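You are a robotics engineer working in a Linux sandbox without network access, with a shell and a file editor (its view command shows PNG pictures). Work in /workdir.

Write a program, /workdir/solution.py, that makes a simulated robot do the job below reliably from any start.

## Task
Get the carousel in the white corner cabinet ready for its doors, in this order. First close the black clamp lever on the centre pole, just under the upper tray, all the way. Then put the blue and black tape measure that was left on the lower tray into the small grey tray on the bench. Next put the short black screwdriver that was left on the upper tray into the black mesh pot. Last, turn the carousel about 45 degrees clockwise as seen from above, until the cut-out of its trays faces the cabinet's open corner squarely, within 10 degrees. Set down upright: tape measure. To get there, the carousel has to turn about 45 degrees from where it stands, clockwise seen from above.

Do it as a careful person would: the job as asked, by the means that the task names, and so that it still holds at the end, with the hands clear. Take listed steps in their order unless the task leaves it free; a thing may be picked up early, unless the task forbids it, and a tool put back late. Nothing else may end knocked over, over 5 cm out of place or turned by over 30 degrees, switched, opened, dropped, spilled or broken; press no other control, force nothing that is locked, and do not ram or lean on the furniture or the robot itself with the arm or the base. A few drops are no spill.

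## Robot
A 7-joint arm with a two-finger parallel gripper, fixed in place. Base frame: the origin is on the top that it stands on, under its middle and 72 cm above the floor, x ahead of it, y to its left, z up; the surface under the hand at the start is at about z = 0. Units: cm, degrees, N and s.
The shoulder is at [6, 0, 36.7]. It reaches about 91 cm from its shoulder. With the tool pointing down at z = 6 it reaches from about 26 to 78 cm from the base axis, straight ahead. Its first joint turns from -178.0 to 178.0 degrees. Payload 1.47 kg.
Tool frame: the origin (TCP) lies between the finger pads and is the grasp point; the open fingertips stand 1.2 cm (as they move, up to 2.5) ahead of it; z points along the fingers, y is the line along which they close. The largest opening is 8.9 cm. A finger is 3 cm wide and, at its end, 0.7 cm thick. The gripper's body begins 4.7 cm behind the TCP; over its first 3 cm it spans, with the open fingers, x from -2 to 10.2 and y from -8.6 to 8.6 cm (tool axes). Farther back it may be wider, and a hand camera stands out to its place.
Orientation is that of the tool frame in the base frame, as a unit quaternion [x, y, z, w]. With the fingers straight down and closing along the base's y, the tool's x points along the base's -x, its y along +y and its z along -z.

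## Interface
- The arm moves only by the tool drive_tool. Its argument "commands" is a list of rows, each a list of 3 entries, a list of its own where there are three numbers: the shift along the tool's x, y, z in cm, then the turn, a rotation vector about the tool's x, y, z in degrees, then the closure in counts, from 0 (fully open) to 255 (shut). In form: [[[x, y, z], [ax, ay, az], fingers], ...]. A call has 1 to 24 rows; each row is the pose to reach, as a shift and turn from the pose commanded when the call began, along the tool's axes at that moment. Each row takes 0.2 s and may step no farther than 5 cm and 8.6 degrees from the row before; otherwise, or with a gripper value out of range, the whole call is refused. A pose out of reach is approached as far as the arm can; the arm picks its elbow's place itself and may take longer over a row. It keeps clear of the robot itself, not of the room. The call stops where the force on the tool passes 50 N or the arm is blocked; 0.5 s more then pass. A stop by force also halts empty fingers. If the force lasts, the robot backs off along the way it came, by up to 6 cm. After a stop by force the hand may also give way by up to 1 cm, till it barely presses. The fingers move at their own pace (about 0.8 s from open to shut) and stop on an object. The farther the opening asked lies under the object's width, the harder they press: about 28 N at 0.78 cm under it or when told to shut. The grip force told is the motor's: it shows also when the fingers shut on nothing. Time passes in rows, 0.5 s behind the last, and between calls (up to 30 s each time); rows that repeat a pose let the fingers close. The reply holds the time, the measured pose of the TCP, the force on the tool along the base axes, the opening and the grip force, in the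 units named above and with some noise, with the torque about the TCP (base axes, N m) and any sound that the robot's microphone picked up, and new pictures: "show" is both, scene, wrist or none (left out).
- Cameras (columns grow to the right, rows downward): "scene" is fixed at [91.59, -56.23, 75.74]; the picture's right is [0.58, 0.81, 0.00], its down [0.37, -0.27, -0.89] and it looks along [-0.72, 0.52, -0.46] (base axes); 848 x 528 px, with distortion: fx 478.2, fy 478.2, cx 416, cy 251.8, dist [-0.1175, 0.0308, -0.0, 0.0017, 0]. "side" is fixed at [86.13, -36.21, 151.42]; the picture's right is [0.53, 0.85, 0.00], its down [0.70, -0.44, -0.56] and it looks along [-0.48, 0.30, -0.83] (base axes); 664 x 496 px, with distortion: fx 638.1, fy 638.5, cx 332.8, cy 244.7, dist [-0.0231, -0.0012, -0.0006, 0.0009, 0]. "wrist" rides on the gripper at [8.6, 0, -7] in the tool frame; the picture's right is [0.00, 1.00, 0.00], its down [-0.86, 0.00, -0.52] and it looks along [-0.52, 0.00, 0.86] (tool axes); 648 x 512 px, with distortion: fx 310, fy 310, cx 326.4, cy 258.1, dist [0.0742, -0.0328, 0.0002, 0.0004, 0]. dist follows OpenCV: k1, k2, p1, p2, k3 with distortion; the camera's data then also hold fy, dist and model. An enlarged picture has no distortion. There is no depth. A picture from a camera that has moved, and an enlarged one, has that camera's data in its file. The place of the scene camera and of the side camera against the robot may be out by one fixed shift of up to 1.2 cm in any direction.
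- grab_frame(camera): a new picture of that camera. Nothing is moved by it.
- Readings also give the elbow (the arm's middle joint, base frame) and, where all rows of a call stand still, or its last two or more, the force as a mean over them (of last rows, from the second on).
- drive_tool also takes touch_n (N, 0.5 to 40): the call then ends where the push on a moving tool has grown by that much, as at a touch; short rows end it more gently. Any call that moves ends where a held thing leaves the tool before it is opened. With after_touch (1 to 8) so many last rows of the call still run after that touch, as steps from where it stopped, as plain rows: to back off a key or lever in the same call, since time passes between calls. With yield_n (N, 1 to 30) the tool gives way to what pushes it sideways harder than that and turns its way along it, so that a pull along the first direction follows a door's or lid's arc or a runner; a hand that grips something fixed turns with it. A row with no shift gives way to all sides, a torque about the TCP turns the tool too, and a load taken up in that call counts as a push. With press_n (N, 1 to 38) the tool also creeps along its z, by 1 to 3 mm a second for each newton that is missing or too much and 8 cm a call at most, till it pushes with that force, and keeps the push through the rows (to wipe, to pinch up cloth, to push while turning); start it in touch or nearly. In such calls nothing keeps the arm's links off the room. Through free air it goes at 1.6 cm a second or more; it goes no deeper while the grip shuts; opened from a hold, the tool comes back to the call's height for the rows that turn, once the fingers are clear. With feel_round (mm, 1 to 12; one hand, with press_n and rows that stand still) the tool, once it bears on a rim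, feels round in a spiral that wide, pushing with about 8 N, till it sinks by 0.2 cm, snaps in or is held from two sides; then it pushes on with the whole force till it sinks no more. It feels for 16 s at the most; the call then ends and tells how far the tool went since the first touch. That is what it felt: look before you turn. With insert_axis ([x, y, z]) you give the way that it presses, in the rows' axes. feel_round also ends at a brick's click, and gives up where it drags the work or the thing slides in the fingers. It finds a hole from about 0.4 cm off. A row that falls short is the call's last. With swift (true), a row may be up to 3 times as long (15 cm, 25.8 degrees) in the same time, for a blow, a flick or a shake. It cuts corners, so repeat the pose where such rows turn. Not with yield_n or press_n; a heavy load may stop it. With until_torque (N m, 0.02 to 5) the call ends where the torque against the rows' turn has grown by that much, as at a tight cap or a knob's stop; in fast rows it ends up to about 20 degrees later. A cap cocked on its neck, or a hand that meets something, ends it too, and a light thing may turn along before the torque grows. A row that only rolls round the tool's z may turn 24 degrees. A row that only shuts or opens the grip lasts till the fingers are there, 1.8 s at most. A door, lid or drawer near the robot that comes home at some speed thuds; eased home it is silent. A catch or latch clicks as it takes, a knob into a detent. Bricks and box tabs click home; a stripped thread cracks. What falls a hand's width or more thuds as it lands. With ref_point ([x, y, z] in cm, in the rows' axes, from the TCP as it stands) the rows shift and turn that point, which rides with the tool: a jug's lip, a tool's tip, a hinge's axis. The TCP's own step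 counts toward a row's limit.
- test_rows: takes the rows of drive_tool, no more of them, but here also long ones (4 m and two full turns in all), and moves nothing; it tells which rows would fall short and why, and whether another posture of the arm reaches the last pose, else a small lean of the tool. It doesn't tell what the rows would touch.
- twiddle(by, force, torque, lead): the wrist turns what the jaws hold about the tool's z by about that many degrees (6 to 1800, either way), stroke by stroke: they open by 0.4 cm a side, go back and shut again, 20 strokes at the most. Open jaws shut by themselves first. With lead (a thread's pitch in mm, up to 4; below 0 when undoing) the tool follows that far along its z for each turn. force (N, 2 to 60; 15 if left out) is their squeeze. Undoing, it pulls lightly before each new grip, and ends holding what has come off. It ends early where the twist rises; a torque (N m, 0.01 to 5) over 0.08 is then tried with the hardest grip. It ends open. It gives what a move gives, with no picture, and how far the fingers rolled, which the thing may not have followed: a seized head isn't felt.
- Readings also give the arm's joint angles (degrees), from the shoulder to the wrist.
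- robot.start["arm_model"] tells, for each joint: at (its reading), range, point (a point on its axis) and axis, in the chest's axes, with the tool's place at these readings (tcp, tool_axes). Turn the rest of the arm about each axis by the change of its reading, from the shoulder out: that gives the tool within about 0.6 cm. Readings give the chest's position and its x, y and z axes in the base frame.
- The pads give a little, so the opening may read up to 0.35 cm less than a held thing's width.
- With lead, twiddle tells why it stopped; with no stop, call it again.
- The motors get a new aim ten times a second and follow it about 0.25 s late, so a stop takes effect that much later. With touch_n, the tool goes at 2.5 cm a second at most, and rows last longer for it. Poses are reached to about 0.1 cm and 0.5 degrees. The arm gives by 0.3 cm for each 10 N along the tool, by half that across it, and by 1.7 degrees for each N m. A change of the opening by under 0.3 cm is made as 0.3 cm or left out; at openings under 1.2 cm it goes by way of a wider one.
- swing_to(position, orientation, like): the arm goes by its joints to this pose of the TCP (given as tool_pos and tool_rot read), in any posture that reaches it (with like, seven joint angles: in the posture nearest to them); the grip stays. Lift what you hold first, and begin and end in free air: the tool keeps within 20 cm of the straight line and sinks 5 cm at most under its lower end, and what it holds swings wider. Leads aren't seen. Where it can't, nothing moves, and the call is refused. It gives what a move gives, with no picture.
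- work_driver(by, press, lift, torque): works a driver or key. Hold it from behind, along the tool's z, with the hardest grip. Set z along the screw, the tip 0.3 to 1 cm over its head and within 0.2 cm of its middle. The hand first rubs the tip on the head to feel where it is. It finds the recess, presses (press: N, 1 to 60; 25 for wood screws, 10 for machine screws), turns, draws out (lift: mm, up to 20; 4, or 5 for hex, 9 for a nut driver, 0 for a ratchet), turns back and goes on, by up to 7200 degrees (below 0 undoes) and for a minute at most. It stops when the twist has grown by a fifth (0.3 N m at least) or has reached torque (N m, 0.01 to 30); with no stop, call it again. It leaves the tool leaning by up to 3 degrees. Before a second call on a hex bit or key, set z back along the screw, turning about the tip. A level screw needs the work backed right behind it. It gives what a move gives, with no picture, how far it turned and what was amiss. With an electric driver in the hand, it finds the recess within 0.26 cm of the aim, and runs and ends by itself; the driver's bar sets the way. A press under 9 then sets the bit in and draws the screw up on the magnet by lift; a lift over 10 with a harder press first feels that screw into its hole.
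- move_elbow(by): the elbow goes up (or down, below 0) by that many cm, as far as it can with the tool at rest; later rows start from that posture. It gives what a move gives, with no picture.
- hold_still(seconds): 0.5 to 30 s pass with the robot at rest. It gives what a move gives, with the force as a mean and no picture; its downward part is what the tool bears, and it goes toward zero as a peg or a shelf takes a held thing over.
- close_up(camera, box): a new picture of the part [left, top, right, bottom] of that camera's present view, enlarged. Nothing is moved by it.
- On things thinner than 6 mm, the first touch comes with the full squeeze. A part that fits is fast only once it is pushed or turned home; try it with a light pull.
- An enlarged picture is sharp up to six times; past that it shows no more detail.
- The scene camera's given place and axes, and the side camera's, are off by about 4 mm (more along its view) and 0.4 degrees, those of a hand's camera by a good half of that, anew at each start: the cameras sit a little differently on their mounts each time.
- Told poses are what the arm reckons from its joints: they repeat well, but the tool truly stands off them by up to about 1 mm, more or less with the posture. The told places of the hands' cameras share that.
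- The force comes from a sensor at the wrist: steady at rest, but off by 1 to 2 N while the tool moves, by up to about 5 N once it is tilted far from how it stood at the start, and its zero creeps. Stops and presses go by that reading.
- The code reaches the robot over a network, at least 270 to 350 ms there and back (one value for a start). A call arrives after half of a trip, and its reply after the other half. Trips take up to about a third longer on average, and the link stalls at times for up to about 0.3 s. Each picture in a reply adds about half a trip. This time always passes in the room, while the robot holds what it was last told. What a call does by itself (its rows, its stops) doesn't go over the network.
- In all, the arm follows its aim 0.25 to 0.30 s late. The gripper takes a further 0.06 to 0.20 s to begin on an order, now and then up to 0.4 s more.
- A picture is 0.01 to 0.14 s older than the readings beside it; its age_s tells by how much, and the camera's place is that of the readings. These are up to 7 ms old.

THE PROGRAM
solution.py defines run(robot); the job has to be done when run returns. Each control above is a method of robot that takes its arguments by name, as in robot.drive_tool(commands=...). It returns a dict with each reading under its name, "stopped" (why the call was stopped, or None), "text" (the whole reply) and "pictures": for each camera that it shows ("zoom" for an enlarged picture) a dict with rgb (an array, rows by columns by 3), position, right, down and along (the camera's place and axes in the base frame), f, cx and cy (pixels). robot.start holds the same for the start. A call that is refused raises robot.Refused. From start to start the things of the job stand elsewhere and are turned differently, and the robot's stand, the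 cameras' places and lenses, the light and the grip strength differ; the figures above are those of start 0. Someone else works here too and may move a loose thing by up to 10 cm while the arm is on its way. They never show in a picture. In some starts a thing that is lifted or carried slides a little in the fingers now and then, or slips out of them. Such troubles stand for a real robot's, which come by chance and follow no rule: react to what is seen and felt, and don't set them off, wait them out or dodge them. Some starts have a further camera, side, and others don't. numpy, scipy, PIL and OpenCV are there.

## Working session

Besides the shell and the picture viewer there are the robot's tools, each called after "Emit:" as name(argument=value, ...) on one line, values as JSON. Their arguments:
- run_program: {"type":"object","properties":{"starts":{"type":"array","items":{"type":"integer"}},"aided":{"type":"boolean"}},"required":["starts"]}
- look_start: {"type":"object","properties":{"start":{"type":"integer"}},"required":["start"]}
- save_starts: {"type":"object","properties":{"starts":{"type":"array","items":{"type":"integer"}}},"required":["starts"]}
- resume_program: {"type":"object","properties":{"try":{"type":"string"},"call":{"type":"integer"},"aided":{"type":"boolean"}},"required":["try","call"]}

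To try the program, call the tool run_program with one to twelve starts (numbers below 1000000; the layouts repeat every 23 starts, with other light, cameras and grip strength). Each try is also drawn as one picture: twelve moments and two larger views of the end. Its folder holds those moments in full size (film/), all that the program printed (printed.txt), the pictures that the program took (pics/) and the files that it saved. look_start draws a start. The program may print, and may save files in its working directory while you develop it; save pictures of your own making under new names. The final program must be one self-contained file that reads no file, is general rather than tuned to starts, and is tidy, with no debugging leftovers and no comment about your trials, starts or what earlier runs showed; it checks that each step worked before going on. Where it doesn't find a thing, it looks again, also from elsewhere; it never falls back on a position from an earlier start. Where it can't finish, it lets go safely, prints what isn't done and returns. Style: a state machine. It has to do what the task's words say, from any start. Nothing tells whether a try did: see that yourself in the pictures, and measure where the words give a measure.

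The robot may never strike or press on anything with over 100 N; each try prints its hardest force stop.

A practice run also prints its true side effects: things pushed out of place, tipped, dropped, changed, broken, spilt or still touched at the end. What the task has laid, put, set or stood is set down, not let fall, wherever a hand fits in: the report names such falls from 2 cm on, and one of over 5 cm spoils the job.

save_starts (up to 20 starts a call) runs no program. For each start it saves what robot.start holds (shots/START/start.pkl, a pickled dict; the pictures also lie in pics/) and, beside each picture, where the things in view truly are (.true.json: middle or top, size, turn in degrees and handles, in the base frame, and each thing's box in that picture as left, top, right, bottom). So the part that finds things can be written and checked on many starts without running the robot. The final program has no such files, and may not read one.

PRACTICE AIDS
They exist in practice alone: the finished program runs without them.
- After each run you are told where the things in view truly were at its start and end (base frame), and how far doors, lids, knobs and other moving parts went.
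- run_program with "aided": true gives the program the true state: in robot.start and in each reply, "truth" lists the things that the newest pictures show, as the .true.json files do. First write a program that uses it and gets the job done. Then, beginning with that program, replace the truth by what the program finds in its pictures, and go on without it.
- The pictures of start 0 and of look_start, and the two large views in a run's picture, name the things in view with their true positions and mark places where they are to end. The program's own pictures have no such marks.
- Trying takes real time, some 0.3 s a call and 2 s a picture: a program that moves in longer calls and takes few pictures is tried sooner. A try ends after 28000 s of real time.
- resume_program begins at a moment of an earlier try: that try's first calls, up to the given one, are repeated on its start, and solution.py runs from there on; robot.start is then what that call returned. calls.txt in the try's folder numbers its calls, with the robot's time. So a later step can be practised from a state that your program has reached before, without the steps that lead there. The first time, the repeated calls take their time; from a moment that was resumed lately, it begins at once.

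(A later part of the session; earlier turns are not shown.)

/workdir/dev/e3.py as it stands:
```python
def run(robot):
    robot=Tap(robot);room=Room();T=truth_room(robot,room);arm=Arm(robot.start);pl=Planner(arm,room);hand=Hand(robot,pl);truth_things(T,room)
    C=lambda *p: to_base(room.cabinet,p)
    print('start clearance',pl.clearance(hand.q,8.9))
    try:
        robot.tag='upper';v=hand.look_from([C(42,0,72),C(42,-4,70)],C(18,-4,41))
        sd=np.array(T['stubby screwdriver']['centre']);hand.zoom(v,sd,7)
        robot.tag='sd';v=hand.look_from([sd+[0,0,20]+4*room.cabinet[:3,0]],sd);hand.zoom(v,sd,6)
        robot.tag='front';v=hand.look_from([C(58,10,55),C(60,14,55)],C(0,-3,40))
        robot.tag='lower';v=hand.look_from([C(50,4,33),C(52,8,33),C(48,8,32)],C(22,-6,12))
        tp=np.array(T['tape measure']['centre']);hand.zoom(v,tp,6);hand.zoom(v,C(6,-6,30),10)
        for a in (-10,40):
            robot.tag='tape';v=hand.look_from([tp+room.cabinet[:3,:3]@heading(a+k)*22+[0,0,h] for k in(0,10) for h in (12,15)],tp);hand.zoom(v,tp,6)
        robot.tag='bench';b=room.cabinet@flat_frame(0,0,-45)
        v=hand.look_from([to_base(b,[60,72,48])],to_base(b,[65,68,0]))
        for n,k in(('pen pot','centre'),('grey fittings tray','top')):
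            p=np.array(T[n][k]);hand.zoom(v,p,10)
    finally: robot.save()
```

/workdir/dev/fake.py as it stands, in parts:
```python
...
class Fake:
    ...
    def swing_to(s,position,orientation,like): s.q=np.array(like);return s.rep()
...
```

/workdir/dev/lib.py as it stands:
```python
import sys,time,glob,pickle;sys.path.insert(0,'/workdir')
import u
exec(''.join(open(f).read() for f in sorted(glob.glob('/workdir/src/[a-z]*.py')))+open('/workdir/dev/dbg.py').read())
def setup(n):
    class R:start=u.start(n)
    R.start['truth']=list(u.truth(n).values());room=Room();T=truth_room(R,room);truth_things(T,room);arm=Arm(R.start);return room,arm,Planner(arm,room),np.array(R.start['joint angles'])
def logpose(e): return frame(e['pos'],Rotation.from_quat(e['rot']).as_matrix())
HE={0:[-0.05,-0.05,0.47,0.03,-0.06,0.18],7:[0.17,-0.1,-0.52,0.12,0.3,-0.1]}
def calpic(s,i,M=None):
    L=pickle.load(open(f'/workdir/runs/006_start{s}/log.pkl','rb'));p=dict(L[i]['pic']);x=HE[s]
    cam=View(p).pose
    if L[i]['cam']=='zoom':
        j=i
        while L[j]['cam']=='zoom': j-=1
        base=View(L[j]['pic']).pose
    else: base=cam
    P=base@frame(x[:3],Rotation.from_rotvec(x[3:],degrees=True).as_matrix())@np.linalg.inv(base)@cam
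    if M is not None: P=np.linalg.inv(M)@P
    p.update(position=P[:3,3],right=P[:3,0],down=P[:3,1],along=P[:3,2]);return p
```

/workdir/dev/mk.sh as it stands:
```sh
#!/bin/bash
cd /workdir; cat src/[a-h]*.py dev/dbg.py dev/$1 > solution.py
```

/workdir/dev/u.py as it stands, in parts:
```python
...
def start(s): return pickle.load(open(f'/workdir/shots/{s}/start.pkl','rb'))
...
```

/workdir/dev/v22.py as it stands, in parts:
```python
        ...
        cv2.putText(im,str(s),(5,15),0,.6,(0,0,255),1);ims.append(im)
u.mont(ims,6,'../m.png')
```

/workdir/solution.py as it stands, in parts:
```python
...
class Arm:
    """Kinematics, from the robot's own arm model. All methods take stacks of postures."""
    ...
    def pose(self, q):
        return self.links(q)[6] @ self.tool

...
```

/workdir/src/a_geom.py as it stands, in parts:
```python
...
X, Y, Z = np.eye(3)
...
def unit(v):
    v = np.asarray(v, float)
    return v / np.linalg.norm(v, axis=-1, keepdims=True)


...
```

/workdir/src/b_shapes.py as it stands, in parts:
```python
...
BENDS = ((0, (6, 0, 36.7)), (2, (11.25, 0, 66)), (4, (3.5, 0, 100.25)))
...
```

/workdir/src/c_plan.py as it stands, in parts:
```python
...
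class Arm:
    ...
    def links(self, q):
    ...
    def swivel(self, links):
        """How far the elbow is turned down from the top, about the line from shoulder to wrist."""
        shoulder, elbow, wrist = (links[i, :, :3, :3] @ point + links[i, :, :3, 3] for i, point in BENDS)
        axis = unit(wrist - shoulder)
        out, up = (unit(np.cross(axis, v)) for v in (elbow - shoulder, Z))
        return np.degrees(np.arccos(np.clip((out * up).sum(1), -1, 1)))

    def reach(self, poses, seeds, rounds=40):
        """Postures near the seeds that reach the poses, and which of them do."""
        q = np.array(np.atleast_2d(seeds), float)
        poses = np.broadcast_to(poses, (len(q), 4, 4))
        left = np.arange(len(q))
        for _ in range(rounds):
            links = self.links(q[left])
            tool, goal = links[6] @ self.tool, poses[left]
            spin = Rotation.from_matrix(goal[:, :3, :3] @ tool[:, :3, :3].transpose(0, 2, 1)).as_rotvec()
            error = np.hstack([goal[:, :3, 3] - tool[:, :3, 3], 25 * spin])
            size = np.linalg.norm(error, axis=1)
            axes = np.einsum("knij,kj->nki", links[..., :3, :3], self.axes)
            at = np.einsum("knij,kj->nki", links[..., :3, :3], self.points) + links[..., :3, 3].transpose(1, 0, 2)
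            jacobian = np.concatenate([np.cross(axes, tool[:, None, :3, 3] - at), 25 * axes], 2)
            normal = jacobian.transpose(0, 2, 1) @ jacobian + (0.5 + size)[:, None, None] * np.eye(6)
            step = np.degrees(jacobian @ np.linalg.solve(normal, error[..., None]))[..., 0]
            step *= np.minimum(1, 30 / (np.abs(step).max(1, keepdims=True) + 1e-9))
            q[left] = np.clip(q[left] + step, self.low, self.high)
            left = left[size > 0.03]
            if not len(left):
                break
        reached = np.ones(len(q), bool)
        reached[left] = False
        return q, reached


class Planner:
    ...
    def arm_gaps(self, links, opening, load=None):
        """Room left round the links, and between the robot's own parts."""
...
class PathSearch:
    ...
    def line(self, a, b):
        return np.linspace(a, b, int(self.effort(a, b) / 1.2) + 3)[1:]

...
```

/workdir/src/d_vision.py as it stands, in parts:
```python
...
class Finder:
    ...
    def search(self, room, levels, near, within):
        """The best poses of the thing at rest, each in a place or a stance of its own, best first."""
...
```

View /workdir/m.png

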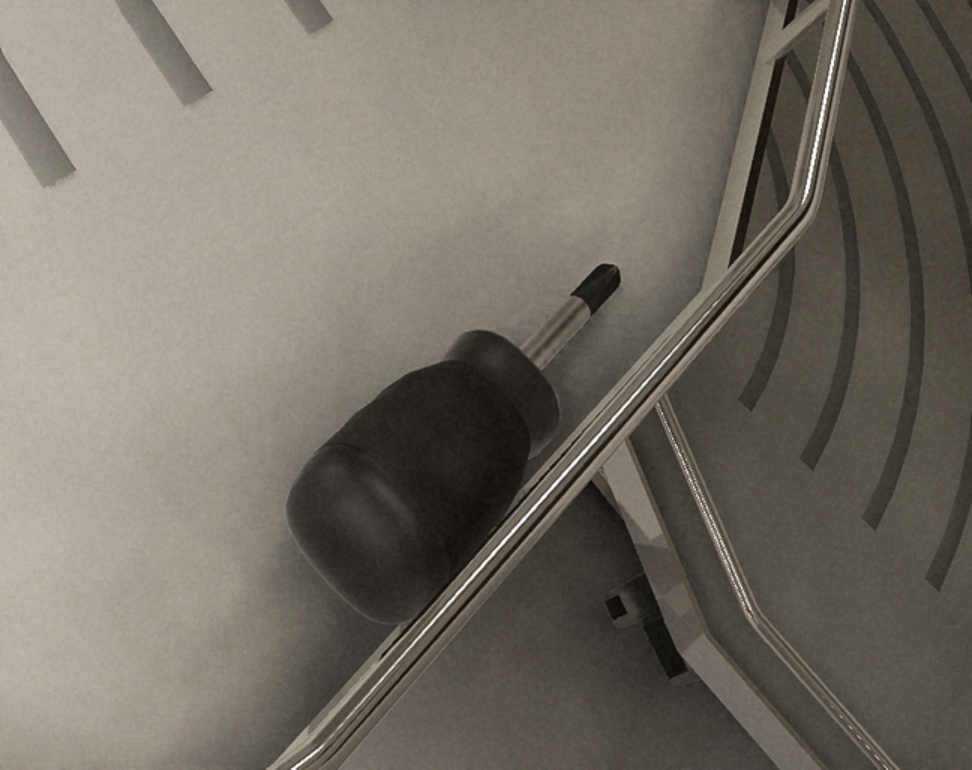

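```bash
cd /workdir; python3 - <<'E'
import pickle,re
for s in (0,4):
    M=pickle.load(open(f'/workdir/runs/013_start{s}/moves.pkl','rb'));last=None
    for i,(n,k,a,r) in enumerate(M):
        l=[x for x in r['text'].split('\n') if 'hardest' in x or 'stops so far' in x]
        if l!=last: print(s,n,k,l,r['joint angles'],M[i-1][3]['joint angles']);last=l
    print([k for k in M[-1][3]])
E
head -70 runs/013_start4/printed.txt | cut -c1-170
```

```text
0 4 swing_to [] [80.1, -7.2, -39.4, 81.7, 42.0, 111.0, -155.1] [-51.9, 17.9, 133.1, 70.8, -9.9, 109.7, 146.9]
['stopped', 'text', 't', 'tool_pos', 'tool_rot', 'contact_force', 'mean force', 'torque', 'grip_width', 'grasp_force', 'joint angles', 'elbow', "joints allow a turn about the tool's z of", 'chest position', 'chest axes']
4 4 swing_to [] [49.3, -4.3, -14.0, 80.0, 45.8, 115.0, -158.2] [-92.2, 42.3, 136.0, 120.1, 41.5, 76.0, -105.3]
4 38 drive_tool ['hardest press of base, trunk or arm so far: 47 N', 'stops so far: 1'] [42.0, 79.6, 33.9, 55.6, -110.2, -62.2, -40.8] [37.0, 76.3, 37.4, 71.0, -108.3, -57.8, -50.5]
['stopped', 'text', 't', 'tool_pos', 'tool_rot', 'contact_force', 'mean force', 'torque', 'grip_width', 'grasp_force', 'joint angles', 'elbow', "joints allow a turn about the tool's z of", 'chest position', 'chest axes', 'hardest press of base, trunk or arm so far', 'stops so far']
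lever: survey
    study True
    cab [21.51 69.41] yaw -88.99 turn 44.00 mount [ 0.   -0.01  0.06 -0.01  0.1   0.04] true [21.2, 69.3] 45.0
  #4 swing 5.8 [57, -4, -21, 80, 45, 115, -158] dev 7.5 [24.49, 34.99, 64.33] 8.88 [-0.5, -1.4, 0.9]  
    study True
    cab [21.3  69.36] yaw -88.99 turn 44.00 mount [-0.11 -0.12 -0.    0.    0.18 -0.06] true [21.2, 69.3] 45.0
  #6 swing 8.4 [50, -33, -6, 121, 50, 90, -166] dev 0.8 [14.82, 34.2, 58.32] 8.88 [-1.1, -1.5, 0.9]  
    study True
    cab [21.33 69.39] yaw -88.99 turn 44.00 mount [-0.1  -0.07  0.03  0.02  0.19 -0.07] true [21.2, 69.3] 45.0
    cab [21.33 69.39] yaw -89.69 turn 44.70 mount [-0.1  -0.07  0.03  0.02  0.19 -0.07] true [21.2, 69.3] 45.0
lever: find_things
  #8 swing 11.2 [44, -32, -14, 122, 59, 88, -115] dev 0.1 [23.08, 32.15, 62.23] 8.88 [-0.9, -1.5, 1.1]  
    study True
    cab [21.3  69.35] yaw -89.69 turn 44.45 mount [-0.07 -0.14 -0.   -0.01  0.15 -0.05] true [21.2, 69.3] 45.0
    spot driver [12.  53.2 42.2] 102 score 0.75 err [0.13 0.02 0.  ] yaw -1.8 tilt 0
  #11 swing 15.3 [38, -36, -44, 117, 23, 93, -111] dev 0.2 [38.03, 3.64, 52.79] 8.88 [-0.6, -0.5, 0.6]  
  #12 swing 17.9 [32, -39, -74, 113, -13, 97, -107] dev 0.1 [27.68, -27.29, 37.87] 8.88 [-0.3, -0.2, 0.5]  
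    spot pot [ 18.5 -22.3   0. ] 0 score 0.75 err [0.17 0.03 0.  ] yaw 0.0 tilt 0
    spot bin [ 35.1 -32.9   0. ] 36 score 0.96 err [0.08 0.2  0.  ] yaw 0.5 tilt None
  #17 swing 23.1 [38, -14, -56, 136, 32, 96, -139] dev 1.2 [33.01, 6.14, 34.33] 8.88 [-0.8, -1.3, 1.2]  
  #18 swing 25.0 [43, 10, -37, 158, 76, 95, -171] dev 1.5 [23.58, 25.24, 24.01] 8.88 [-1.1, -1.6, 1.4]  
    study True
    cab [21.31 69.35] yaw -89.69 turn 44.45 mount [-0.05 -0.18 -0.   -0.05  0.13 -0.02] true [21.2, 69.3] 45.0
    spot tape [10.2 45.2 12.8] 169 score 0.90 err [ 0.07 -0.15  0.05] yaw 0.3 tilt 1
    cab [21.31 69.35] yaw -89.89 turn 44.65 mount [-0.05 -0.18 -0.   -0.05  0.13 -0.02] true [21.2, 69.3] 45.0
lever: check_lever
    study True
    cab [21.31 69.35] yaw -89.89 turn 44.40 mount [-0.04 -0.19  0.   -0.06  0.13 -0.01] true [21.2, 69.3] 45.0
    lever 72.0
lever: close_lever
  #23 drive 30.3 1 [23.62, 25.26, 23.99] F [-1.2, -1.8, 1.3] w 0.0 22.4  
  setback: the lever is out of reach
lever: close_lever
  #24 drive 31.5 1 [23.61, 25.26, 23.99] F [-1.1, -1.8, 1.3] w 0.0 23.2  
  setback: the lever is out of reach
lever: close_lever
  #25 drive 32.7 1 [23.61, 25.26, 23.99] F [-1.2, -1.8, 1.4] w 0.0 22.8  
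  #26 swing 38.3 [36, 13, -18, 147, 42, 71, -156] dev 2.1 [23.28, 18.52, 14.42] 0.0 [-0.8, -1.5, 1.2]  
  #27 swing 40.1 [27, 15, 2, 135, 9, 47, -142] dev 1.4 [36.98, 19.26, 12.07] 0.0 [0.0, 0.0, 0.0]  
  #28 swing 41.5 [22, 16, 16, 138, 4, 28, -131] dev 0.6 [37.93, 27.38, 11.56] 0.0 [0.4, -0.1, -0.2]  
  #29 swing 42.8 [20, 21, 25, 138, -3, 17, -123] dev 1.7 [36.21, 34.03, 10.82] 0.0 [-0.1, 0.4, 0.1]  
  #30 swing 44.0 [19, 24, 28, 136, -8, 12, -123] dev 0.9 [36.56, 36.97, 10.76] 0.0 [-0.1, 0.1, 0.1]  
  #31 swing 45.6 [10, 36, 35, 130, -32, -8, -111] dev 1.6 [38.4, 45.59, 13.32] 0.0 [-0.7, 0.2, 0.5]  
  #32 swing 47.1 [5, 49, 41, 128, -54, -24, -108] dev 1.9 [32.94, 51.23, 17.09] 0.0 [-1.2, -0.8, 0.9]  
  #33 swing 48.5 [7, 53, 44, 127, -65, -27, -104] dev 1.8 [24.92, 53.75, 18.88] 0.0 [-0.5, -0.9, 1.1]  
  #34 swing 49.9 [10, 61, 48, 121, -83, -22, -90] dev 0.9 [17.63, 55.99, 18.69] 0.0 [-0.9, -1.4, 1.1]  
  #35 swing 51.4 [13, 81, 64, 104, -135, -30, -51] dev 31.5 [6.64, 55.71, 26.77] 0.0 [-1.4, -2.3, 1.4]  
  #36 swing 52.6 [11, 87, 72, 101, -139, -27, -44] dev 41.1 [8.99, 58.33, 31.23] 0.0 [-1.3, -2.4, 2.0]  
  #37 drive 58.3 24 [15.49, 64.2, 26.83] F [-1.6, -2.6, 1.9] w 0.0 22.6  
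  #38 drive 60.9 10 [17.87, 65.91, 27.87] F [-3.6, -3.2, 2.6] w 0.0 22.6 stopped in row 9: the arm was blocked (upper arm on somethin ['heard: click']
  #39 drive 63.4 4 [14.49, 63.35, 27.47] F [-0.9, -2.5, 1.7] w 0.0 22.6  
lever: check_lever
  #40 swing 66.4 [23, 56, 21, 118, -131, -74, -35] dev 0.7 [10.09, 33.23, 21.57] 0.0 [-0.8, -2.3, 1.8]  
  #41 swing 67.5 [20, 54, 17, 121, -132, -75, -33] dev 0.4 [11.79, 30.62, 21.43] 0.0 [-1.3, -2.3, 1.5]  
  #42 swing 68.7 [16, 51, 14, 122, -131, -77, -31] dev 0.3 [15.65, 29.41, 21.79] 0.0 [-1.1, -1.5, 1.7]  
  #43 swing 70.0 [8, 41, 10, 117, -130, -80, -27] dev 1.3 [26.02, 27.43, 25.5] 0.0 [-1.0, -2.1, 1.5]  
  #44 drive 71.9 1 [25.97, 27.48, 25.51] F [-1.1, -1.8, 1.6] w 8.88 0.0  
    study True
    cab [21.31 69.35] yaw -89.89 turn 43.90 mount [-0.04 -0.19  0.   -0.07  0.12 -0.01] true [21.2, 69.3] 44.5
    lever 1.5
tape: pick
    study True
    cab [21.31 69.35] yaw -89.89 turn 43.90 mount [-0.04 -0.2  -0.   -0.07  0.12 -0.01] true [21.2, 69.3] 44.5
    spot tape [ 9.9 45.4 12.8] 169 score 0.87 err [ 0.05 -0.07  0.05] yaw 0.9 tilt 1
    grasp w 3.2 twist 0 flat True lean 60 cam 1.0 staged False 1.6s
  #49 drive 79.2 1 [25.97, 27.48, 25.5] F [-1.1, -1.8, 1.6] w 6.19 0.2  
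  #50 swing 82.6 [6, 55, 31, 126, -96, -60, -49] dev 0.6 [21.62, 44.17, 24.03] 6.19 [-1.1, -1.9, 1.9]  
  #51 swing 84.0 [6, 58, 42, 127, -81, -47, -59] dev 0.4 [21.22, 51.28, 25.04] 6.19 [-1.1, -1.7, 1.7]  
  #52 swing 86.0 [4, 65, 60, 126, -37, -1, -86] dev 0.2 [19.94, 56.35, 15.44] 6.19 [-0.5, -0.6, 1.4]  
  #53 swing 87.5 [1, 62, 64, 120, -18, 23, -98] dev 1.3 [20.71, 53.89, 14.88] 6.19 [-0.3, -0.8, 0.8]  
```

```bash
cd /workdir/dev; cat > s1.py <<'E'
from lib import *
np.set_printoptions(suppress=True,linewidth=200)
room,arm,pl,q0=setup(4)
for f in sorted(glob.glob('../runs/*/moves.pkl')):
    M=pickle.load(open(f,'rb'))
    for i,(n,k,a,r) in enumerate(M):
        if k=='swing_to':
            q=np.array(r['joint angles']);like=np.array(a['like']);d=np.abs(q-like).max()
            if d>9 and not r['stopped']: print(f[8:19],n,'like',like.round().astype(int),'got',q.round().astype(int),'sw %.0f %.0f'%tuple(arm.swivel(arm.links([like,q]))),'from',np.round(M[i-1][3]['joint angles']).astype(int))
print(arm.low,arm.high)
E
python3 s1.py | tail -60; grep -l "hardest press" ../runs/*/printed.txt | head; python3 - <<'E'
import pickle,glob
for f in sorted(glob.glob('/workdir/runs/*/moves.pkl')):
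    M=pickle.load(open(f,'rb'));last=None
    for n,k,a,r in M:
        h=r.get('hardest press of base, trunk or arm so far')
        if h!=last: print(f,n,k,h,r['stopped']);last=h
E
```

```text
008_start0/ 7 like [ -15   58  125   90  -16  108 -114] got [ -31   38  118   90    2  105 -132] sw 86 55 from [ -14   54  117   93  -14  111 -115]
008_start0/ 8 like [ -15   58  125   90  -16  108 -114] got [ -30   40  118   91    0  105 -131] sw 86 58 from [ -31   38  118   90    2  105 -132]
008_start0/ 9 like [ -19   56  123   89  -15  111 -114] got [ -30   41  117   90   -2  109 -128] sw 82 60 from [ -30   40  118   91    0  105 -131]
008_start0/ 10 like [ -11   56  126   93  -16  106 -117] got [ -23   42  122   93   -3  103 -130] sw 82 60 from [ -30   41  117   90   -2  109 -128]
008_start0/ 11 like [ -14   56  125   92  -12  104 -109] got [ -24   43  120   92    0  103 -122] sw 82 62 from [ -23   42  122   93   -3  103 -130]
008_start0/ 12 like [ -11   60  126   89  -12  114 -109] got [ -22   46  119   90    0  112 -122] sw 89 68 from [ -24   43  120   92    0  103 -122]
008_start0/ 13 like [ -11   59  121   90  -14  104 -113] got [ -20   47  115   91   -2  102 -124] sw 85 66 from [ -22   46  119   90    0  112 -122]
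008_start0/ 15 like [ -15   60  128   88  -11  104 -116] got [ -31   41  120   88    9  104 -134] sw 91 61 from [ -23   51  122   95   -6  108 -128]
008_start0/ 16 like [ -12   58  131   91  -18  107 -117] got [ -34   37  126   92    3  103 -138] sw 89 55 from [ -31   41  120   88    9  104 -134]
008_start0/ 17 like [ -21   61  131   84  -20  101 -107] got [ -40   40  120   85    5   98 -127] sw 97 62 from [ -34   37  126   92    3  103 -138]
008_start0/ 18 like [ -21   61  131   84  -20  101 -107] got [ -39   42  121   85    3   98 -126] sw 97 65 from [ -40   40  120   85    5   98 -127]
008_start0/ 19 like [ -25   57  133   87  -20   98 -104] got [ -42   41  127   88   -1   94 -120] sw 91 63 from [ -39   42  121   85    3   98 -126]
008_start0/ 20 like [ -25   59  133   77  -19   99 -107] got [ -43   41  121   78    6   97 -125] sw 101 67 from [ -42   41  127   88   -1   94 -120]
008_start0/ 21 like [ -21   62  133   82  -16  103 -104] got [ -40   43  122   83    8  101 -124] sw 101 68 from [ -43   41  121   78    6   97 -125]
008_start0/ 22 like [ -18   63  134   84  -24  101 -109] got [ -38   42  122   85    3   96 -130] sw 102 65 from [ -40   43  122   83    8  101 -124]
008_start0/ 23 like [ -25   62  129   81  -23  102 -106] got [ -44   40  116   82    4   97 -126] sw 98 61 from [ -38   42  122   85    3   96 -130]
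008_start0/ 24 like [ -17   61  134   88  -17   94 -103] got [ -39   40  126   88   10   93 -124] sw 97 62 from [ -44   40  116   82    4   97 -126]
008_start0/ 25 like [ -20   62  132   85  -19  100 -113] got [ -38   43  122   86    4   97 -131] sw 99 66 from [ -39   40  126   88   10   93 -124]
008_start0/ 26 like [ -21   59  134   83  -20   98 -109] got [ -39   42  126   84    2   95 -125] sw 97 68 from [ -38   43  122   86    4   97 -131]
008_start0/ 27 like [ -21   57  132   84  -24   94 -105] got [ -37   42  125   85   -3   90 -120] sw 93 66 from [ -39   42  126   84    2   95 -125]
008_start0/ 28 like [ -22   59  130   89  -20  101 -111] got [ -37   44  124   91   -3   97 -127] sw 91 66 from [ -37   42  125   85   -3   90 -120]
009_start11 5 like [  44    1   -6   80   34  126 -150] got [  54    1  -16   80   35  126 -150] sw 0 1 from [  51   -3  -21   77   44  120 -161]
013_start4/ 35 like [  13   81   64  104 -135  -30  -51] got [  24   64   45  109 -104  -46  -73] sw 66 42 from [ 11  60  47 121 -83 -23 -90]
013_start4/ 36 like [  11   87   72  101 -139  -27  -44] got [ 22  65  49 107 -98 -47 -71] sw 76 45 from [  24   64   45  109 -104  -46  -73]
[-171. -112. -171.    1. -171.  -91. -171.] [171. 114. 171. 177. 171. 174. 171.]
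/workdir/runs/008_start0/moves.pkl 29 swing_to 86 N the arm was blocked (hand on something outside); the commanded pose is now the measured one
/workdir/runs/009_start11/moves.pkl 28 drive_tool 38 N stopped in row 2: the arm was blocked (hand on something outside); the commanded pose is now the measured one
/workdir/runs/013_start4/moves.pkl 38 drive_tool 47 N stopped in row 9: the arm was blocked (upper arm on something outside); the commanded pose is now the measured one
```

```bash
cd /workdir/dev; cat > s2.py <<'E'
from lib import *
import re
np.set_printoptions(suppress=True,linewidth=200)
rows=[]
for f in sorted(glob.glob('../runs/*/moves.pkl')):
    n0=int(re.search(r'start(\d+)',f).group(1));room,arm,pl,q0=setup(n0%23);room.things={}
    M=pickle.load(open(f,'rb'))
    for i,(n,k,a,r) in enumerate(M):
        if k=='swing_to' and not r['stopped']:
            q=np.array(r['joint angles']);like=np.array(a['like']);L=arm.links([like,q])
            S,E,W=(L[i,:,:3,:3]@p+L[i,:,:3,3] for i,p in BENDS)
            ax=unit(W-S);o=unit(np.cross(ax,E-S));up=unit(np.cross(ax,Z));sw=np.degrees(np.arctan2((np.cross(up,o)*ax).sum(1),(up*o).sum(1)))
            g=pl.arm_gaps(L,8,None)[:,:26].min(1)+1.5
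            rows.append((f[8:19],n,like,q,sw,E,W,g))
pickle.dump(rows,open('sw.pkl','wb'))
import matplotlib;matplotlib.use('Agg');import matplotlib.pyplot as P
sw=np.array([r[4] for r in rows]);d=np.sign(sw[:,0])*(sw[:,1]-sw[:,0]);E=np.array([r[5][0] for r in rows]);g=np.array([r[7][0] for r in rows]);lk=np.array([r[2] for r in rows]);W=np.array([r[6][0] for r in rows])
fig,A=P.subplots(3,4,figsize=(16,10));A=A.ravel()
for a,(t,x) in zip(A,[('sw',sw[:,0]),('Ez',E[:,2]),('gap',g),('Ez-Wz',E[:,2]-W[:,2]),('Wz',W[:,2])]+[('q%d'%(j+1),lk[:,j]) for j in range(7)]): a.plot(x,d,'.',ms=3);a.set_title(t)
P.tight_layout();P.savefig('../m.png',dpi=80);print(len(rows))
E
python3 s2.py
```

```text
Traceback (most recent call last):
  File "/workdir/dev/s2.py", line 16, in <module>
    import matplotlib;matplotlib.use('Agg');import matplotlib.pyplot as P
    ^^^^^^^^^^^^^^^^^
ModuleNotFoundError: No module named 'matplotlib'
```

```bash
cd /workdir/dev; cat > plot.py <<'E'
import cv2,numpy as np
def scatter(panels,cols=4,w=380,h=300,out='/workdir/m.png'):
    T=[]
    for t,x,y in panels:
        x,y=np.asarray(x,float),np.asarray(y,float);im=np.full((h,w,3),255,np.uint8);x0,x1,y0,y1=x.min(),x.max(),y.min(),y.max()
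        X=lambda v:int(35+(v-x0)/(x1-x0+1e-9)*(w-45));Y=lambda v:int(h-22-(v-y0)/(y1-y0+1e-9)*(h-45))
        for v in np.linspace(x0,x1,6): cv2.line(im,(X(v),20),(X(v),h-20),(225,)*3);cv2.putText(im,'%.3g'%v,(X(v)-12,h-5),0,.38,(0,0,0))
        for v in np.linspace(y0,y1,6): cv2.line(im,(35,Y(v)),(w-10,Y(v)),(225,)*3);cv2.putText(im,'%.3g'%v,(0,Y(v)+4),0,.38,(0,0,0))
        for a,b in zip(x,y): cv2.circle(im,(X(a),Y(b)),2,(200,60,0),-1)
        cv2.putText(im,t,(45,14),0,.5,(0,0,200));T.append(im)
    while len(T)%cols: T.append(np.full((h,w,3),255,np.uint8))
    cv2.imwrite(out,np.vstack([np.hstack(T[i:i+cols]) for i in range(0,len(T),cols)]))
E
python3 - <<'E'
import pickle,numpy as np
from plot import scatter
rows=pickle.load(open('sw.pkl','rb'))
sw=np.array([r[4] for r in rows]);d=np.sign(sw[:,0])*(sw[:,1]-sw[:,0]);E=np.array([r[5][0] for r in rows]);g=np.array([r[7][0] for r in rows]);lk=np.array([r[2] for r in rows]);W=np.array([r[6][0] for r in rows])
scatter([(t,x,d) for t,x in [('sw',sw[:,0]),('Ez',E[:,2]),('gap',g),('Ez-Wz',E[:,2]-W[:,2]),('Wz',W[:,2])]+[('q%d'%(j+1),lk[:,j]) for j in range(7)]]);print(len(rows))
E
```

```text
212
```

View /workdir/m.png

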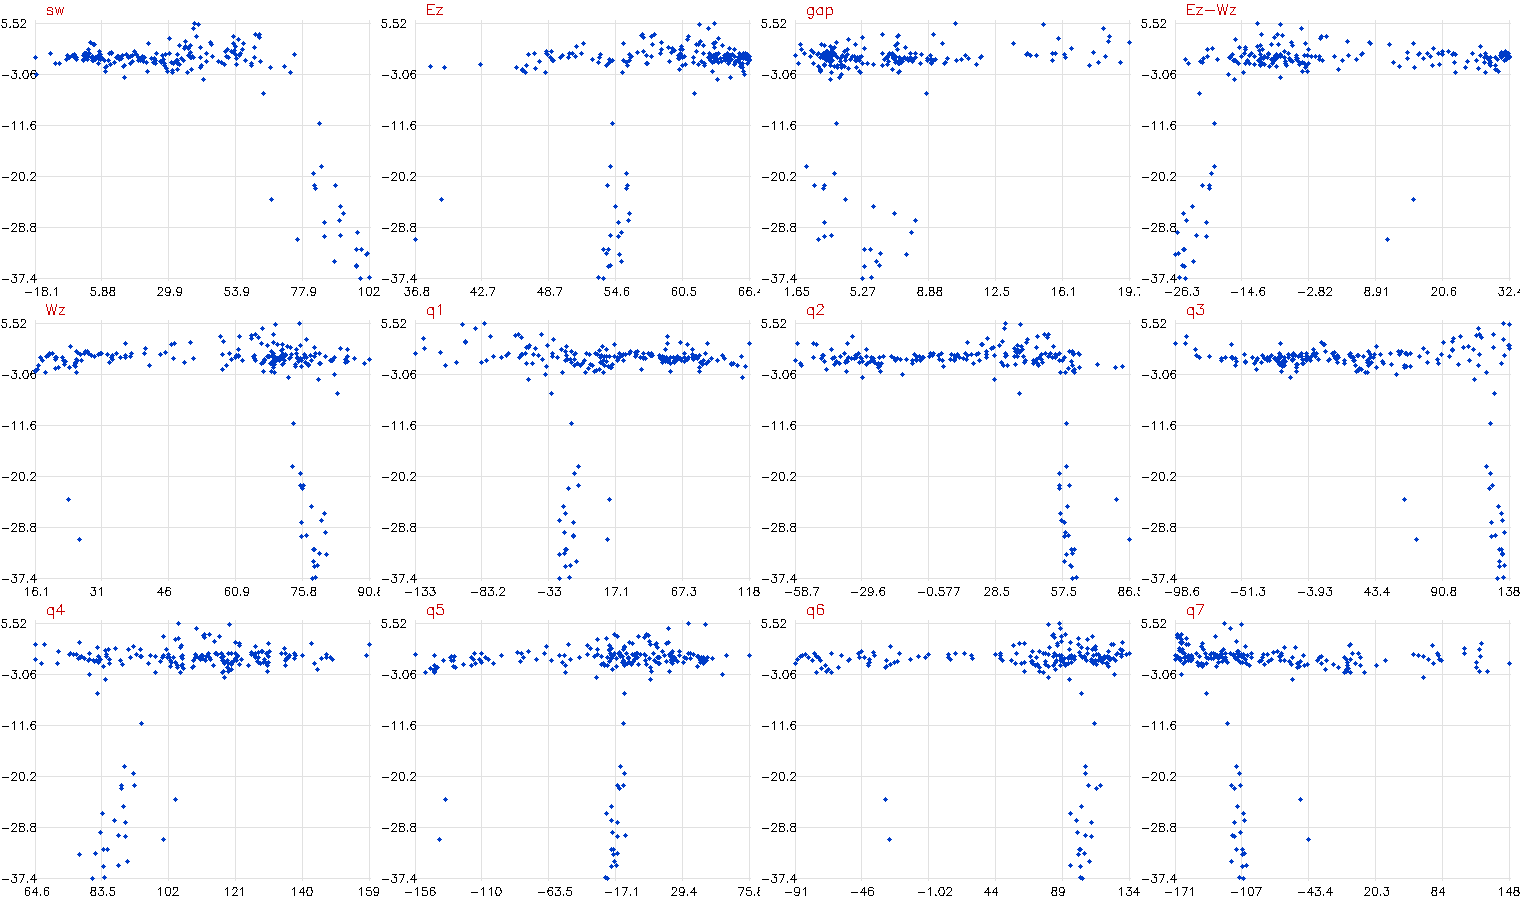

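```bash
cd /workdir/dev; python3 - <<'E'
import pickle,numpy as np
np.set_printoptions(suppress=True,linewidth=200)
rows=pickle.load(open('sw.pkl','rb'))
for r in rows:
    if (r[4][0]>58 or r[2][1]>64) and not(r[0].startswith('008') and 11<r[1]<28): print(r[0],r[1],r[2].round().astype(int),r[3].round().astype(int),'sw',r[4].round(),'E',r[5].round().astype(int).tolist(),'W',r[6][0].round(),'gap',r[7].round(1))
M=pickle.load(open('../runs/013_start4/moves.pkl','rb'))
for n,k,a,r in M:
    if 33<=n<=40: print(n,k,r['t'],r['joint angles'],r['elbow'],r['tool_pos'],a.get('position'))
print([r['text'] for n,k,a,r in M if n==35][0])
E
```

```text
008_start0/ 6 [ -14   54  117   93  -14  111 -115] [ -14   54  117   93  -14  111 -115] sw [75. 75.] E [[29, -1, 56], [29, -1, 56]] W [32. 30. 72.] gap [3.1 3.2]
008_start0/ 7 [ -15   58  125   90  -16  108 -114] [ -31   38  118   90    2  105 -132] sw [86. 55.] E [[30, -2, 55], [22, -4, 61]] W [33. 26. 76.] gap [3.3 5.6]
008_start0/ 8 [ -15   58  125   90  -16  108 -114] [ -30   40  118   91    0  105 -131] sw [86. 58.] E [[30, -2, 55], [23, -4, 61]] W [33. 26. 76.] gap [3.3 5.6]
008_start0/ 9 [ -19   56  123   89  -15  111 -114] [ -30   41  117   90   -2  109 -128] sw [82. 60.] E [[29, -3, 56], [24, -5, 60]] W [35. 25. 76.] gap [3.2 5.3]
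008_start0/ 10 [ -11   56  126   93  -16  106 -117] [ -23   42  122   93   -3  103 -130] sw [82. 60.] E [[29, 0, 56], [24, -3, 60]] W [28. 29. 76.] gap [2.7 2.6]
008_start0/ 11 [ -14   56  125   92  -12  104 -109] [ -24   43  120   92    0  103 -122] sw [82. 62.] E [[29, -1, 56], [24, -3, 60]] W [30. 28. 75.] gap [3.8 3.6]
008_start0/ 28 [ -22   59  130   89  -20  101 -111] [ -37   44  124   91   -3   97 -127] sw [91. 66.] E [[29, -5, 55], [23, -8, 60]] W [35. 21. 78.] gap [5.9 6.6]
008_start2/ 30 [  9 -56 -56 135 -25  70 -47] [  8 -54 -56 135 -24  70 -49] sw [59. 58.] E [[-16, -8, 56], [-15, -7, 56]] W [ 13. -28.  59.] gap [4.  3.9]
008_start5/ 1 [  54  -46  -55  100  -22  109 -126] [  54  -45  -56  100  -21  109 -126] sw [63. 62.] E [[-2, -18, 59], [-2, -18, 59]] W [ 29. -24.  75.] gap [7.1 7.1]
008_start5/ 2 [ 50 -51 -81 101 -23 102 -98] [ 50 -51 -82 101 -23 102 -98] sw [61. 60.] E [[-4, -20, 56], [-4, -20, 56]] W [ 24. -41.  61.] gap [7. 7.]
009_start11 8 [   7   45   88   67   -9  118 -103] [   7   44   87   66   -8  118 -104] sw [59. 58.] E [[26, 8, 57], [26, 8, 58]] W [38. 38. 71.] gap [2.6 2.6]
013_start0/ 36 [  14   72   55  106 -123  -27  -60] [  15   71   53  106 -120  -28  -62] sw [54. 53.] E [[33, 11, 43], [33, 12, 43]] W [30. 40. 23.] gap [4.1 4.1]
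013_start0/ 37 [  13   80   64  105 -128  -30  -55] [  14   79   62  106 -125  -31  -57] sw [66. 64.] E [[33, 11, 39], [33, 11, 40]] W [28. 42. 24.] gap [4.2 4.1]
013_start0/ 38 [  12   83   68  103 -130  -29  -52] [  12   82   67  103 -126  -30  -55] sw [71. 70.] E [[34, 11, 38], [34, 11, 39]] W [29. 43. 25.] gap [2.9 2.8]
013_start0/ 42 [  13   65   44  109 -141  -62  -16] [  14   64   42  110 -139  -62  -17] sw [41. 39.] E [[33, 10, 46], [32, 10, 46]] W [34. 35. 21.] gap [3.9 4.1]
013_start0/ 112 [ -31   39  127   82  -12  102 -141] [ -35   35  127   82   -7  101 -144] sw [64. 57.] E [[22, -5, 62], [20, -5, 62]] W [29. 22. 84.] gap [8.7 8.7]
013_start0/ 122 [ -39   50  126  114  -18   91 -164] [ -36   52  126  114  -20   92 -162] sw [61. 65.] E [[25, -9, 58], [26, -9, 57]] W [28. 24. 69.] gap [9.1 9. ]
013_start0/ 123 [ -53   51  118  112    3   83 -168] [ -52   53  118  112    0   83 -166] sw [62. 66.] E [[22, -14, 57], [23, -14, 56]] W [38. 16. 66.] gap [5.3 5.2]
013_start0/ 124 [ -56   51  116  112    4   82 -169] [ -54   54  117  112    2   82 -166] sw [62. 66.] E [[22, -15, 57], [23, -15, 56]] W [40. 14. 65.] gap [6.4 6.4]
013_start0/ 125 [ -58   51  115  112    5   82 -169] [ -56   54  115  112    3   82 -166] sw [62. 65.] E [[21, -16, 57], [22, -16, 56]] W [41. 13. 64.] gap [7.2 7.2]
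013_start0/ 160 [-50  46 127 106 -11  80 -56] [-48  47 126 106 -12  80 -55] sw [60. 62.] E [[22, -12, 59], [22, -12, 59]] W [33. 19. 73.] gap [7.6 7.5]
013_start0/ 161 [-23  56 121 106 -52  76   9] [-25  54 121 106 -50  74   8] sw [73. 70.] E [[29, -5, 55], [28, -5, 56]] W [30. 27. 69.] gap [5.2 5.3]
013_start4/ 35 [  13   81   64  104 -135  -30  -51] [  24   64   45  109 -104  -46  -73] sw [66. 42.] E [[34, 11, 39], [30, 15, 46]] W [28. 42. 24.] gap [4.4 0.2]
013_start4/ 36 [  11   87   72  101 -139  -27  -44] [ 22  65  49 107 -98 -47 -71] sw [76. 45.] E [[34, 10, 37], [30, 14, 46]] W [29. 44. 26.] gap [ 2.9 -0.4]
013_start4/ 52 [  4  65  60 126 -37  -1 -86] [  3  65  60 126 -37  -1 -86] sw [54. 54.] E [[33, 6, 47], [33, 6, 47]] W [26. 34. 26.] gap [3.4 3.6]
013_start4/ 55 [  -5   64   65  116   -2   58 -111] [  -5   65   65  116   -3   58 -111] sw [55. 56.] E [[34, 2, 47], [34, 2, 47]] W [36. 33. 31.] gap [2.2 2.1]
33 swing_to 48.5 [5.8, 54.1, 45.4, 127.4, -64.3, -25.7, -105.7] [31.39, 6.3, 50.89] [24.92, 53.75, 18.88] [24.903247686604267, 53.80008369570094, 18.79244452952404]
34 swing_to 49.9 [10.9, 60.3, 47.1, 120.7, -82.7, -22.9, -89.9] [32.02, 8.89, 48.09] [17.63, 55.99, 18.69] [17.596033559016398, 56.00998957805185, 18.60471895882072]
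35 swing_to 51.4 [23.5, 64.2, 45.3, 109.3, -103.8, -45.9, -72.6] [30.2, 14.61, 46.11] [6.64, 55.71, 26.77] [6.6624956208631545, 55.78541605937245, 26.70421507763372]
36 swing_to 52.6 [22.3, 65.0, 49.0, 106.9, -98.3, -47.1, -70.9] [30.38, 14.29, 46.0] [8.99, 58.33, 31.23] [8.93742097508462, 58.397350630788516, 31.201849246539044]
37 drive_tool 58.3 [37.0, 76.3, 37.4, 71.0, -108.3, -57.8, -50.5] [27.6, 20.3, 39.61] [15.49, 64.2, 26.83] None
38 drive_tool 60.9 [42.0, 79.6, 33.9, 55.6, -110.2, -62.2, -40.8] [26.0, 22.0, 37.7] [17.87, 65.91, 27.87] None
39 drive_tool 63.4 [34.7, 73.4, 38.7, 78.3, -106.2, -55.9, -54.2] [28.2, 19.29, 41.1] [14.49, 63.35, 27.47] None
40 swing_to 66.4 [23.4, 55.5, 20.1, 118.2, -130.7, -74.2, -36.0] [30.0, 12.3, 49.31] [10.09, 33.23, 21.57] [10.030070997094498, 33.26761066811333, 21.539747971409525]
t: 51.4
tool_pos: [6.64, 55.71, 26.77]
tool_rot: [-0.31, 0.675, 0.622, -0.246]
contact_force: [-1.4, -2.3, 1.4]
torque: [-0.11, -0.15, -0.38]
grip_width: 0.0
grasp_force: 22.7
joint angles: [23.5, 64.2, 45.3, 109.3, -103.8, -45.9, -72.6]
elbow: [30.2, 14.61, 46.11]
chest position: [-0.01, -0.0, 36.7]
chest axes: [[1.0, 0.0001, 0.0], [-0.0001, 1.0, 0.0], [0.0, 0.0, 1.0]]
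```

```bash
cd /workdir/dev; cat > s3.py <<'E'
from lib import *
import re
from plot import scatter
np.set_printoptions(suppress=True,linewidth=200,precision=3)
room,arm,pl,q0=setup(0)
def null(q):
    L=arm.links(q);tool=L[6]@arm.tool
    axes=np.einsum("knij,kj->nki",L[...,:3,:3],arm.axes);at=np.einsum("knij,kj->nki",L[...,:3,:3],arm.points)+L[...,:3,3].transpose(1,0,2)
    J=np.concatenate([np.cross(axes,tool[:,None,:3,3]-at),25*axes],2)
    return np.linalg.svd(J)[0][:,:,6]
D=[]
for f in sorted(glob.glob('../runs/*/moves.pkl')):
    M=pickle.load(open(f,'rb'));n0=int(re.search(r'start(\d+)',f).group(1));s=np.array(u.start(n0)['joint angles'])
    for i,(n,k,a,r) in enumerate(M):
        if k=='swing_to' and not r['stopped']: D.append((a['like'],r['joint angles'],M[i-1][3]['joint angles'] if i else s,s))
like,got,prev,st=np.array(D).swapaxes(0,1)
N=null(like);d=((got-like)*N).sum(1);N*=np.sign(N[:,2:3]+1e-9);d=((got-like)*N).sum(1)
ok=np.abs(d)<11
P=[('prev',(N*(prev-like)).sum(1),d),('start',(N*(st-like)).sum(1),d),('zero',(N*(-like)).sum(1),d),('mid',(N*((arm.low+arm.high)/2-like)).sum(1),d)]
for name,A in (('lin',np.hstack([N,N*like])),('lin+prev',np.hstack([N,N*like,(N*(prev-like)).sum(1,keepdims=True)])),('cub',np.hstack([N,N*like,N*(like/100)**3]))):
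    c=np.linalg.lstsq(A[ok],d[ok],rcond=None)[0];print(name,c,'rms',d[ok].std(),(A@c-d)[ok].std());P.append((name,A@c,d))
scatter([(t,x,np.clip(y,-12,12)) for t,x,y in P])
E
python3 s3.py
```

```text
lin [-1.867  0.981 -2.922 30.867  4.808  7.697  8.57  -0.053 -0.049 -0.055 -0.028 -0.047 -0.039 -0.036] rms 3.425162034174459 2.288751885967212
lin+prev [-1.519  0.902 -2.467 41.674  4.495  7.597  8.566 -0.053 -0.06  -0.051 -0.091 -0.04  -0.03  -0.034  0.015] rms 3.425162034174459 2.2736809024145157
cub [ -0.893   0.56   -1.884 190.817   6.498   5.02   11.642  -0.054  -0.114  -0.06   -1.727   0.044  -0.081   0.004  -0.218  21.79    1.081  33.143  -4.044   6.41   -1.643] rms 3.425162034174459 2.229529795232141
```

View /workdir/m.png

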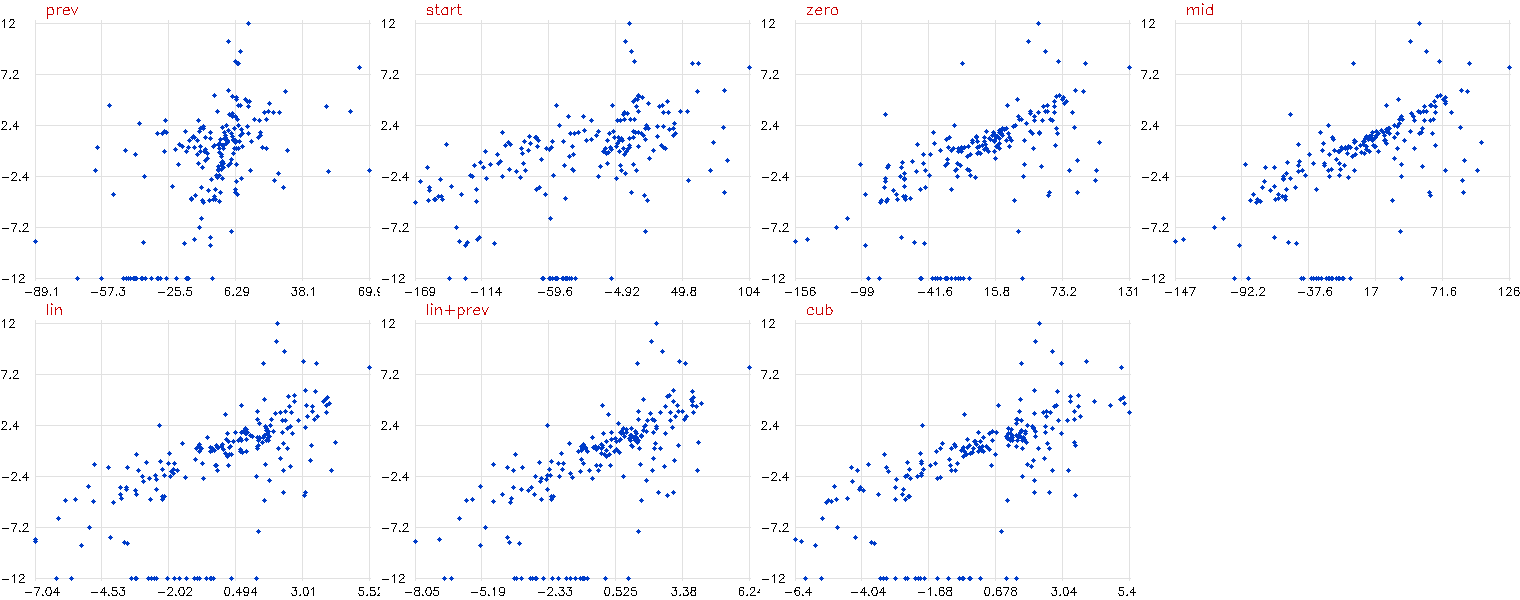

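```bash
cd /workdir; cat > dev/e6.py <<'E'
def run(robot):
    arm=Arm(robot.start);np.set_printoptions(suppress=True,linewidth=200)
    def sw(q):
        q=np.array(q,float);pose=arm.pose(q)[0]
        try: r=robot.swing_to(position=pose[:3,3].tolist(),like=q.tolist(),orientation=Rotation.from_matrix(pose[:3,:3]).as_quat().tolist())
        except robot.Refused as e: print(q,'REFUSED',e);return
        g=np.array(r['joint angles']);print(q.round().astype(int),g.round().astype(int),'dev %.0f'%np.abs(g-q).max(),r['t'],r['stopped'] or '')
    a=np.array([10,61,48,121,-83,-22,-90.]);b=np.array([13,81,64,104,-135,-30,-51.]);c=np.array([11,87,72,101,-139,-27,-44.])
    for t in (.5,.75,.9,1,1): sw(a+t*(b-a))
    sw(c);sw(c);sw(b);sw(a);sw(b);sw(a);sw([13,80,64,105,-128,-30,-55]);sw([12,83,68,103,-130,-29,-52]);sw(a);sw(a+.9*(b-a));sw(a)
E
python3 - <<'E'
import pickle
print(list(pickle.load(open('/workdir/shots/4/start.pkl','rb'))))
E
cat > dev/mk0.sh <<'E'
#!/bin/bash
cd /workdir; cat src/[a-h]*.py dev/$1 > solution.py
E
sed -i 's/arm=Arm(robot.start);/arm=Arm(pickle.load(open("\/workdir\/shots\/4\/start.pkl","rb")) if "arm_model" not in robot.start else robot.start);/' dev/e6.py; bash dev/mk.sh e6.py
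```

```text
['stopped', 'text', 't', 'tool_pos', 'tool_rot', 'contact_force', 'torque', 'grip_width', 'grasp_force', 'joint angles', 'elbow', 'chest position', 'chest axes', 'pictures', 'arm_model']
```

Emit:
resume_program(try="013_start4", call=34, aided=true)

```text
start 4: the program ran to its end; ended at 80 s after 16 calls; force stops 0; side effects: none; picture: runs/014_start4/film.png
truly, at the start (base frame, cm): tray clamp lever middle [14.2, 63.0, 30.8], turned to 70.0 degrees (shut 0.0, open 70.0); tape measure middle [10.1, 45.4, 12.7], turned 169.0 degrees; grey fittings tray top [35.0, -33.1, 0.3], turned -145.0 degrees; stubby screwdriver middle [11.9, 53.2, 42.6], turned 104.0 degrees; pen pot middle [18.3, -22.3, 4.9], turned -67.0 degrees; carousel middle [18.8, 71.3, 16.2], turned to 45.0 degrees (shut 0.0, open 360.0); upper left door holder middle [24.1, 48.3, 82.1], turned to 18.0 degrees (shut 0.0, open 19.0); upper carousel tray middle [18.0, 72.5, 40.0], slid to -7.0 (shut 0.0, open 12.0)
truly, at the end (base frame, cm): tray clamp lever middle [14.3, 62.9, 30.8], turned to 69.9 degrees (shut 0.0, open 70.0); tape measure middle [10.5, 45.2, 12.7], turned 169.0 degrees; grey fittings tray top [35.0, -33.1, 0.3], turned -145.0 degrees; stubby screwdriver middle [12.1, 53.0, 42.6], turned 105.0 degrees; pen pot middle [18.3, -22.3, 4.9], turned -67.0 degrees; carousel middle [18.8, 71.3, 16.2], turned to 45.8 degrees (shut 0.0, open 360.0); lower left door holder middle [24.4, 48.3, 5.4], turned to 18.0 degrees (shut 0.0, open 19.0); upper carousel tray middle [17.9, 72.4, 40.0], slid to -7.0 (shut 0.0, open 12.0); lower right door holder middle [42.3, 66.7, 5.4], turned to 18.0 degrees (shut 0.0, open 19.0); hex key middle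 [36.1, 26.2, 0.3], turned -25.0 degrees; screwdriver reverse button middle [14.0, 15.3, 4.3], slid to -0.0 (shut 0.0, open 0.3); cordless screwdriver middle [15.9, 13.9, 2.1], turned 53.0 degrees
truly, parts that move: tray clamp lever turns from 0 (shut) to 70 (open) degrees: 70 at the start, 69.9 to 70 on the way, 69.9 at the end; carousel turns from 0 (shut) to 360 (open) degrees: 45 at the start, 45 to 45.8 on the way, 45.8 at the end; upper left door holder turns from 0 (shut) to 19 (open) degrees: 18 at the start, 18 to 18 on the way, 18 at the end; upper carousel tray slides from 0 (shut) to 120 (open) mm: -70 at the start, -70 to -70 on the way, -70 at the end; upper right door holder turns from 0 (shut) to 19 (open) degrees: 18 at the start, 18 to 18 on the way, 18 at the end; screwdriver reverse button slides from 0 (shut) to 3 (open) mm: -0 at the start, -0 to -0 on the way, -0 at the end; screwdriver bit holder turns from 0 (shut) to 360 (open) degrees: 0 at the start, 0 to 0 on the way, 0 at the end; lower left door holder turns from 0 (shut) to 19 (open) degrees: 18 at the start, 18 to 18 on the way, 18 at the end
[  12   71   56  112 -109  -26  -70] [  12   70   56  113 -108  -26  -71] dev 1 51.4 
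[  12   76   60  108 -122  -28  -61] [  13   75   59  109 -119  -29  -63] dev 3 52.9 
[  13   79   62  106 -130  -29  -55] [  13   78   61  106 -127  -30  -57] dev 3 54.0 
[  13   81   64  104 -135  -30  -51] [  13   80   63  104 -133  -31  -52] dev 2 55.4 
[  13   81   64  104 -135  -30  -51] [  13   80   63  104 -133  -31  -52] dev 2 56.5 
[  11   87   72  101 -139  -27  -44] [  11   86   71  102 -135  -28  -47] dev 4 58.5 
[  11   87   72  101 -139  -27  -44] [  11   86   71  102 -135  -28  -47] dev 4 59.5 
[  13   81   64  104 -135  -30  -51] [  13   81   64  104 -136  -30  -50] dev 0 60.9 
[ 10  61  48 121 -83 -22 -90] [ 11  61  47 120 -84 -23 -88] dev 2 63.0 
[  13   81   64  104 -135  -30  -51] [  22   67   49  108 -107  -43  -70] dev 28 65.4 
[ 10  61  48 121 -83 -22 -90] [ 10  60  48 121 -82 -23 -90] dev 1 67.0 
[  13   80   64  105 -128  -30  -55] [  11   88   73  102 -151  -26  -35] dev 23 69.4 
[  12   83   68  103 -130  -29  -52] [  12   82   66  104 -126  -30  -55] dev 4 71.2 
[ 10  61  48 121 -83 -22 -90] [ 11  61  47 121 -84 -23 -89] dev 1 73.9 
[  13   79   62  106 -130  -29  -55] [  10   86   71  103 -152  -25  -36] dev 22 77.2 
[ 10  61  48 121 -83 -22 -90] [ 11  60  47 121 -84 -22 -89] dev 1 79.6
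```

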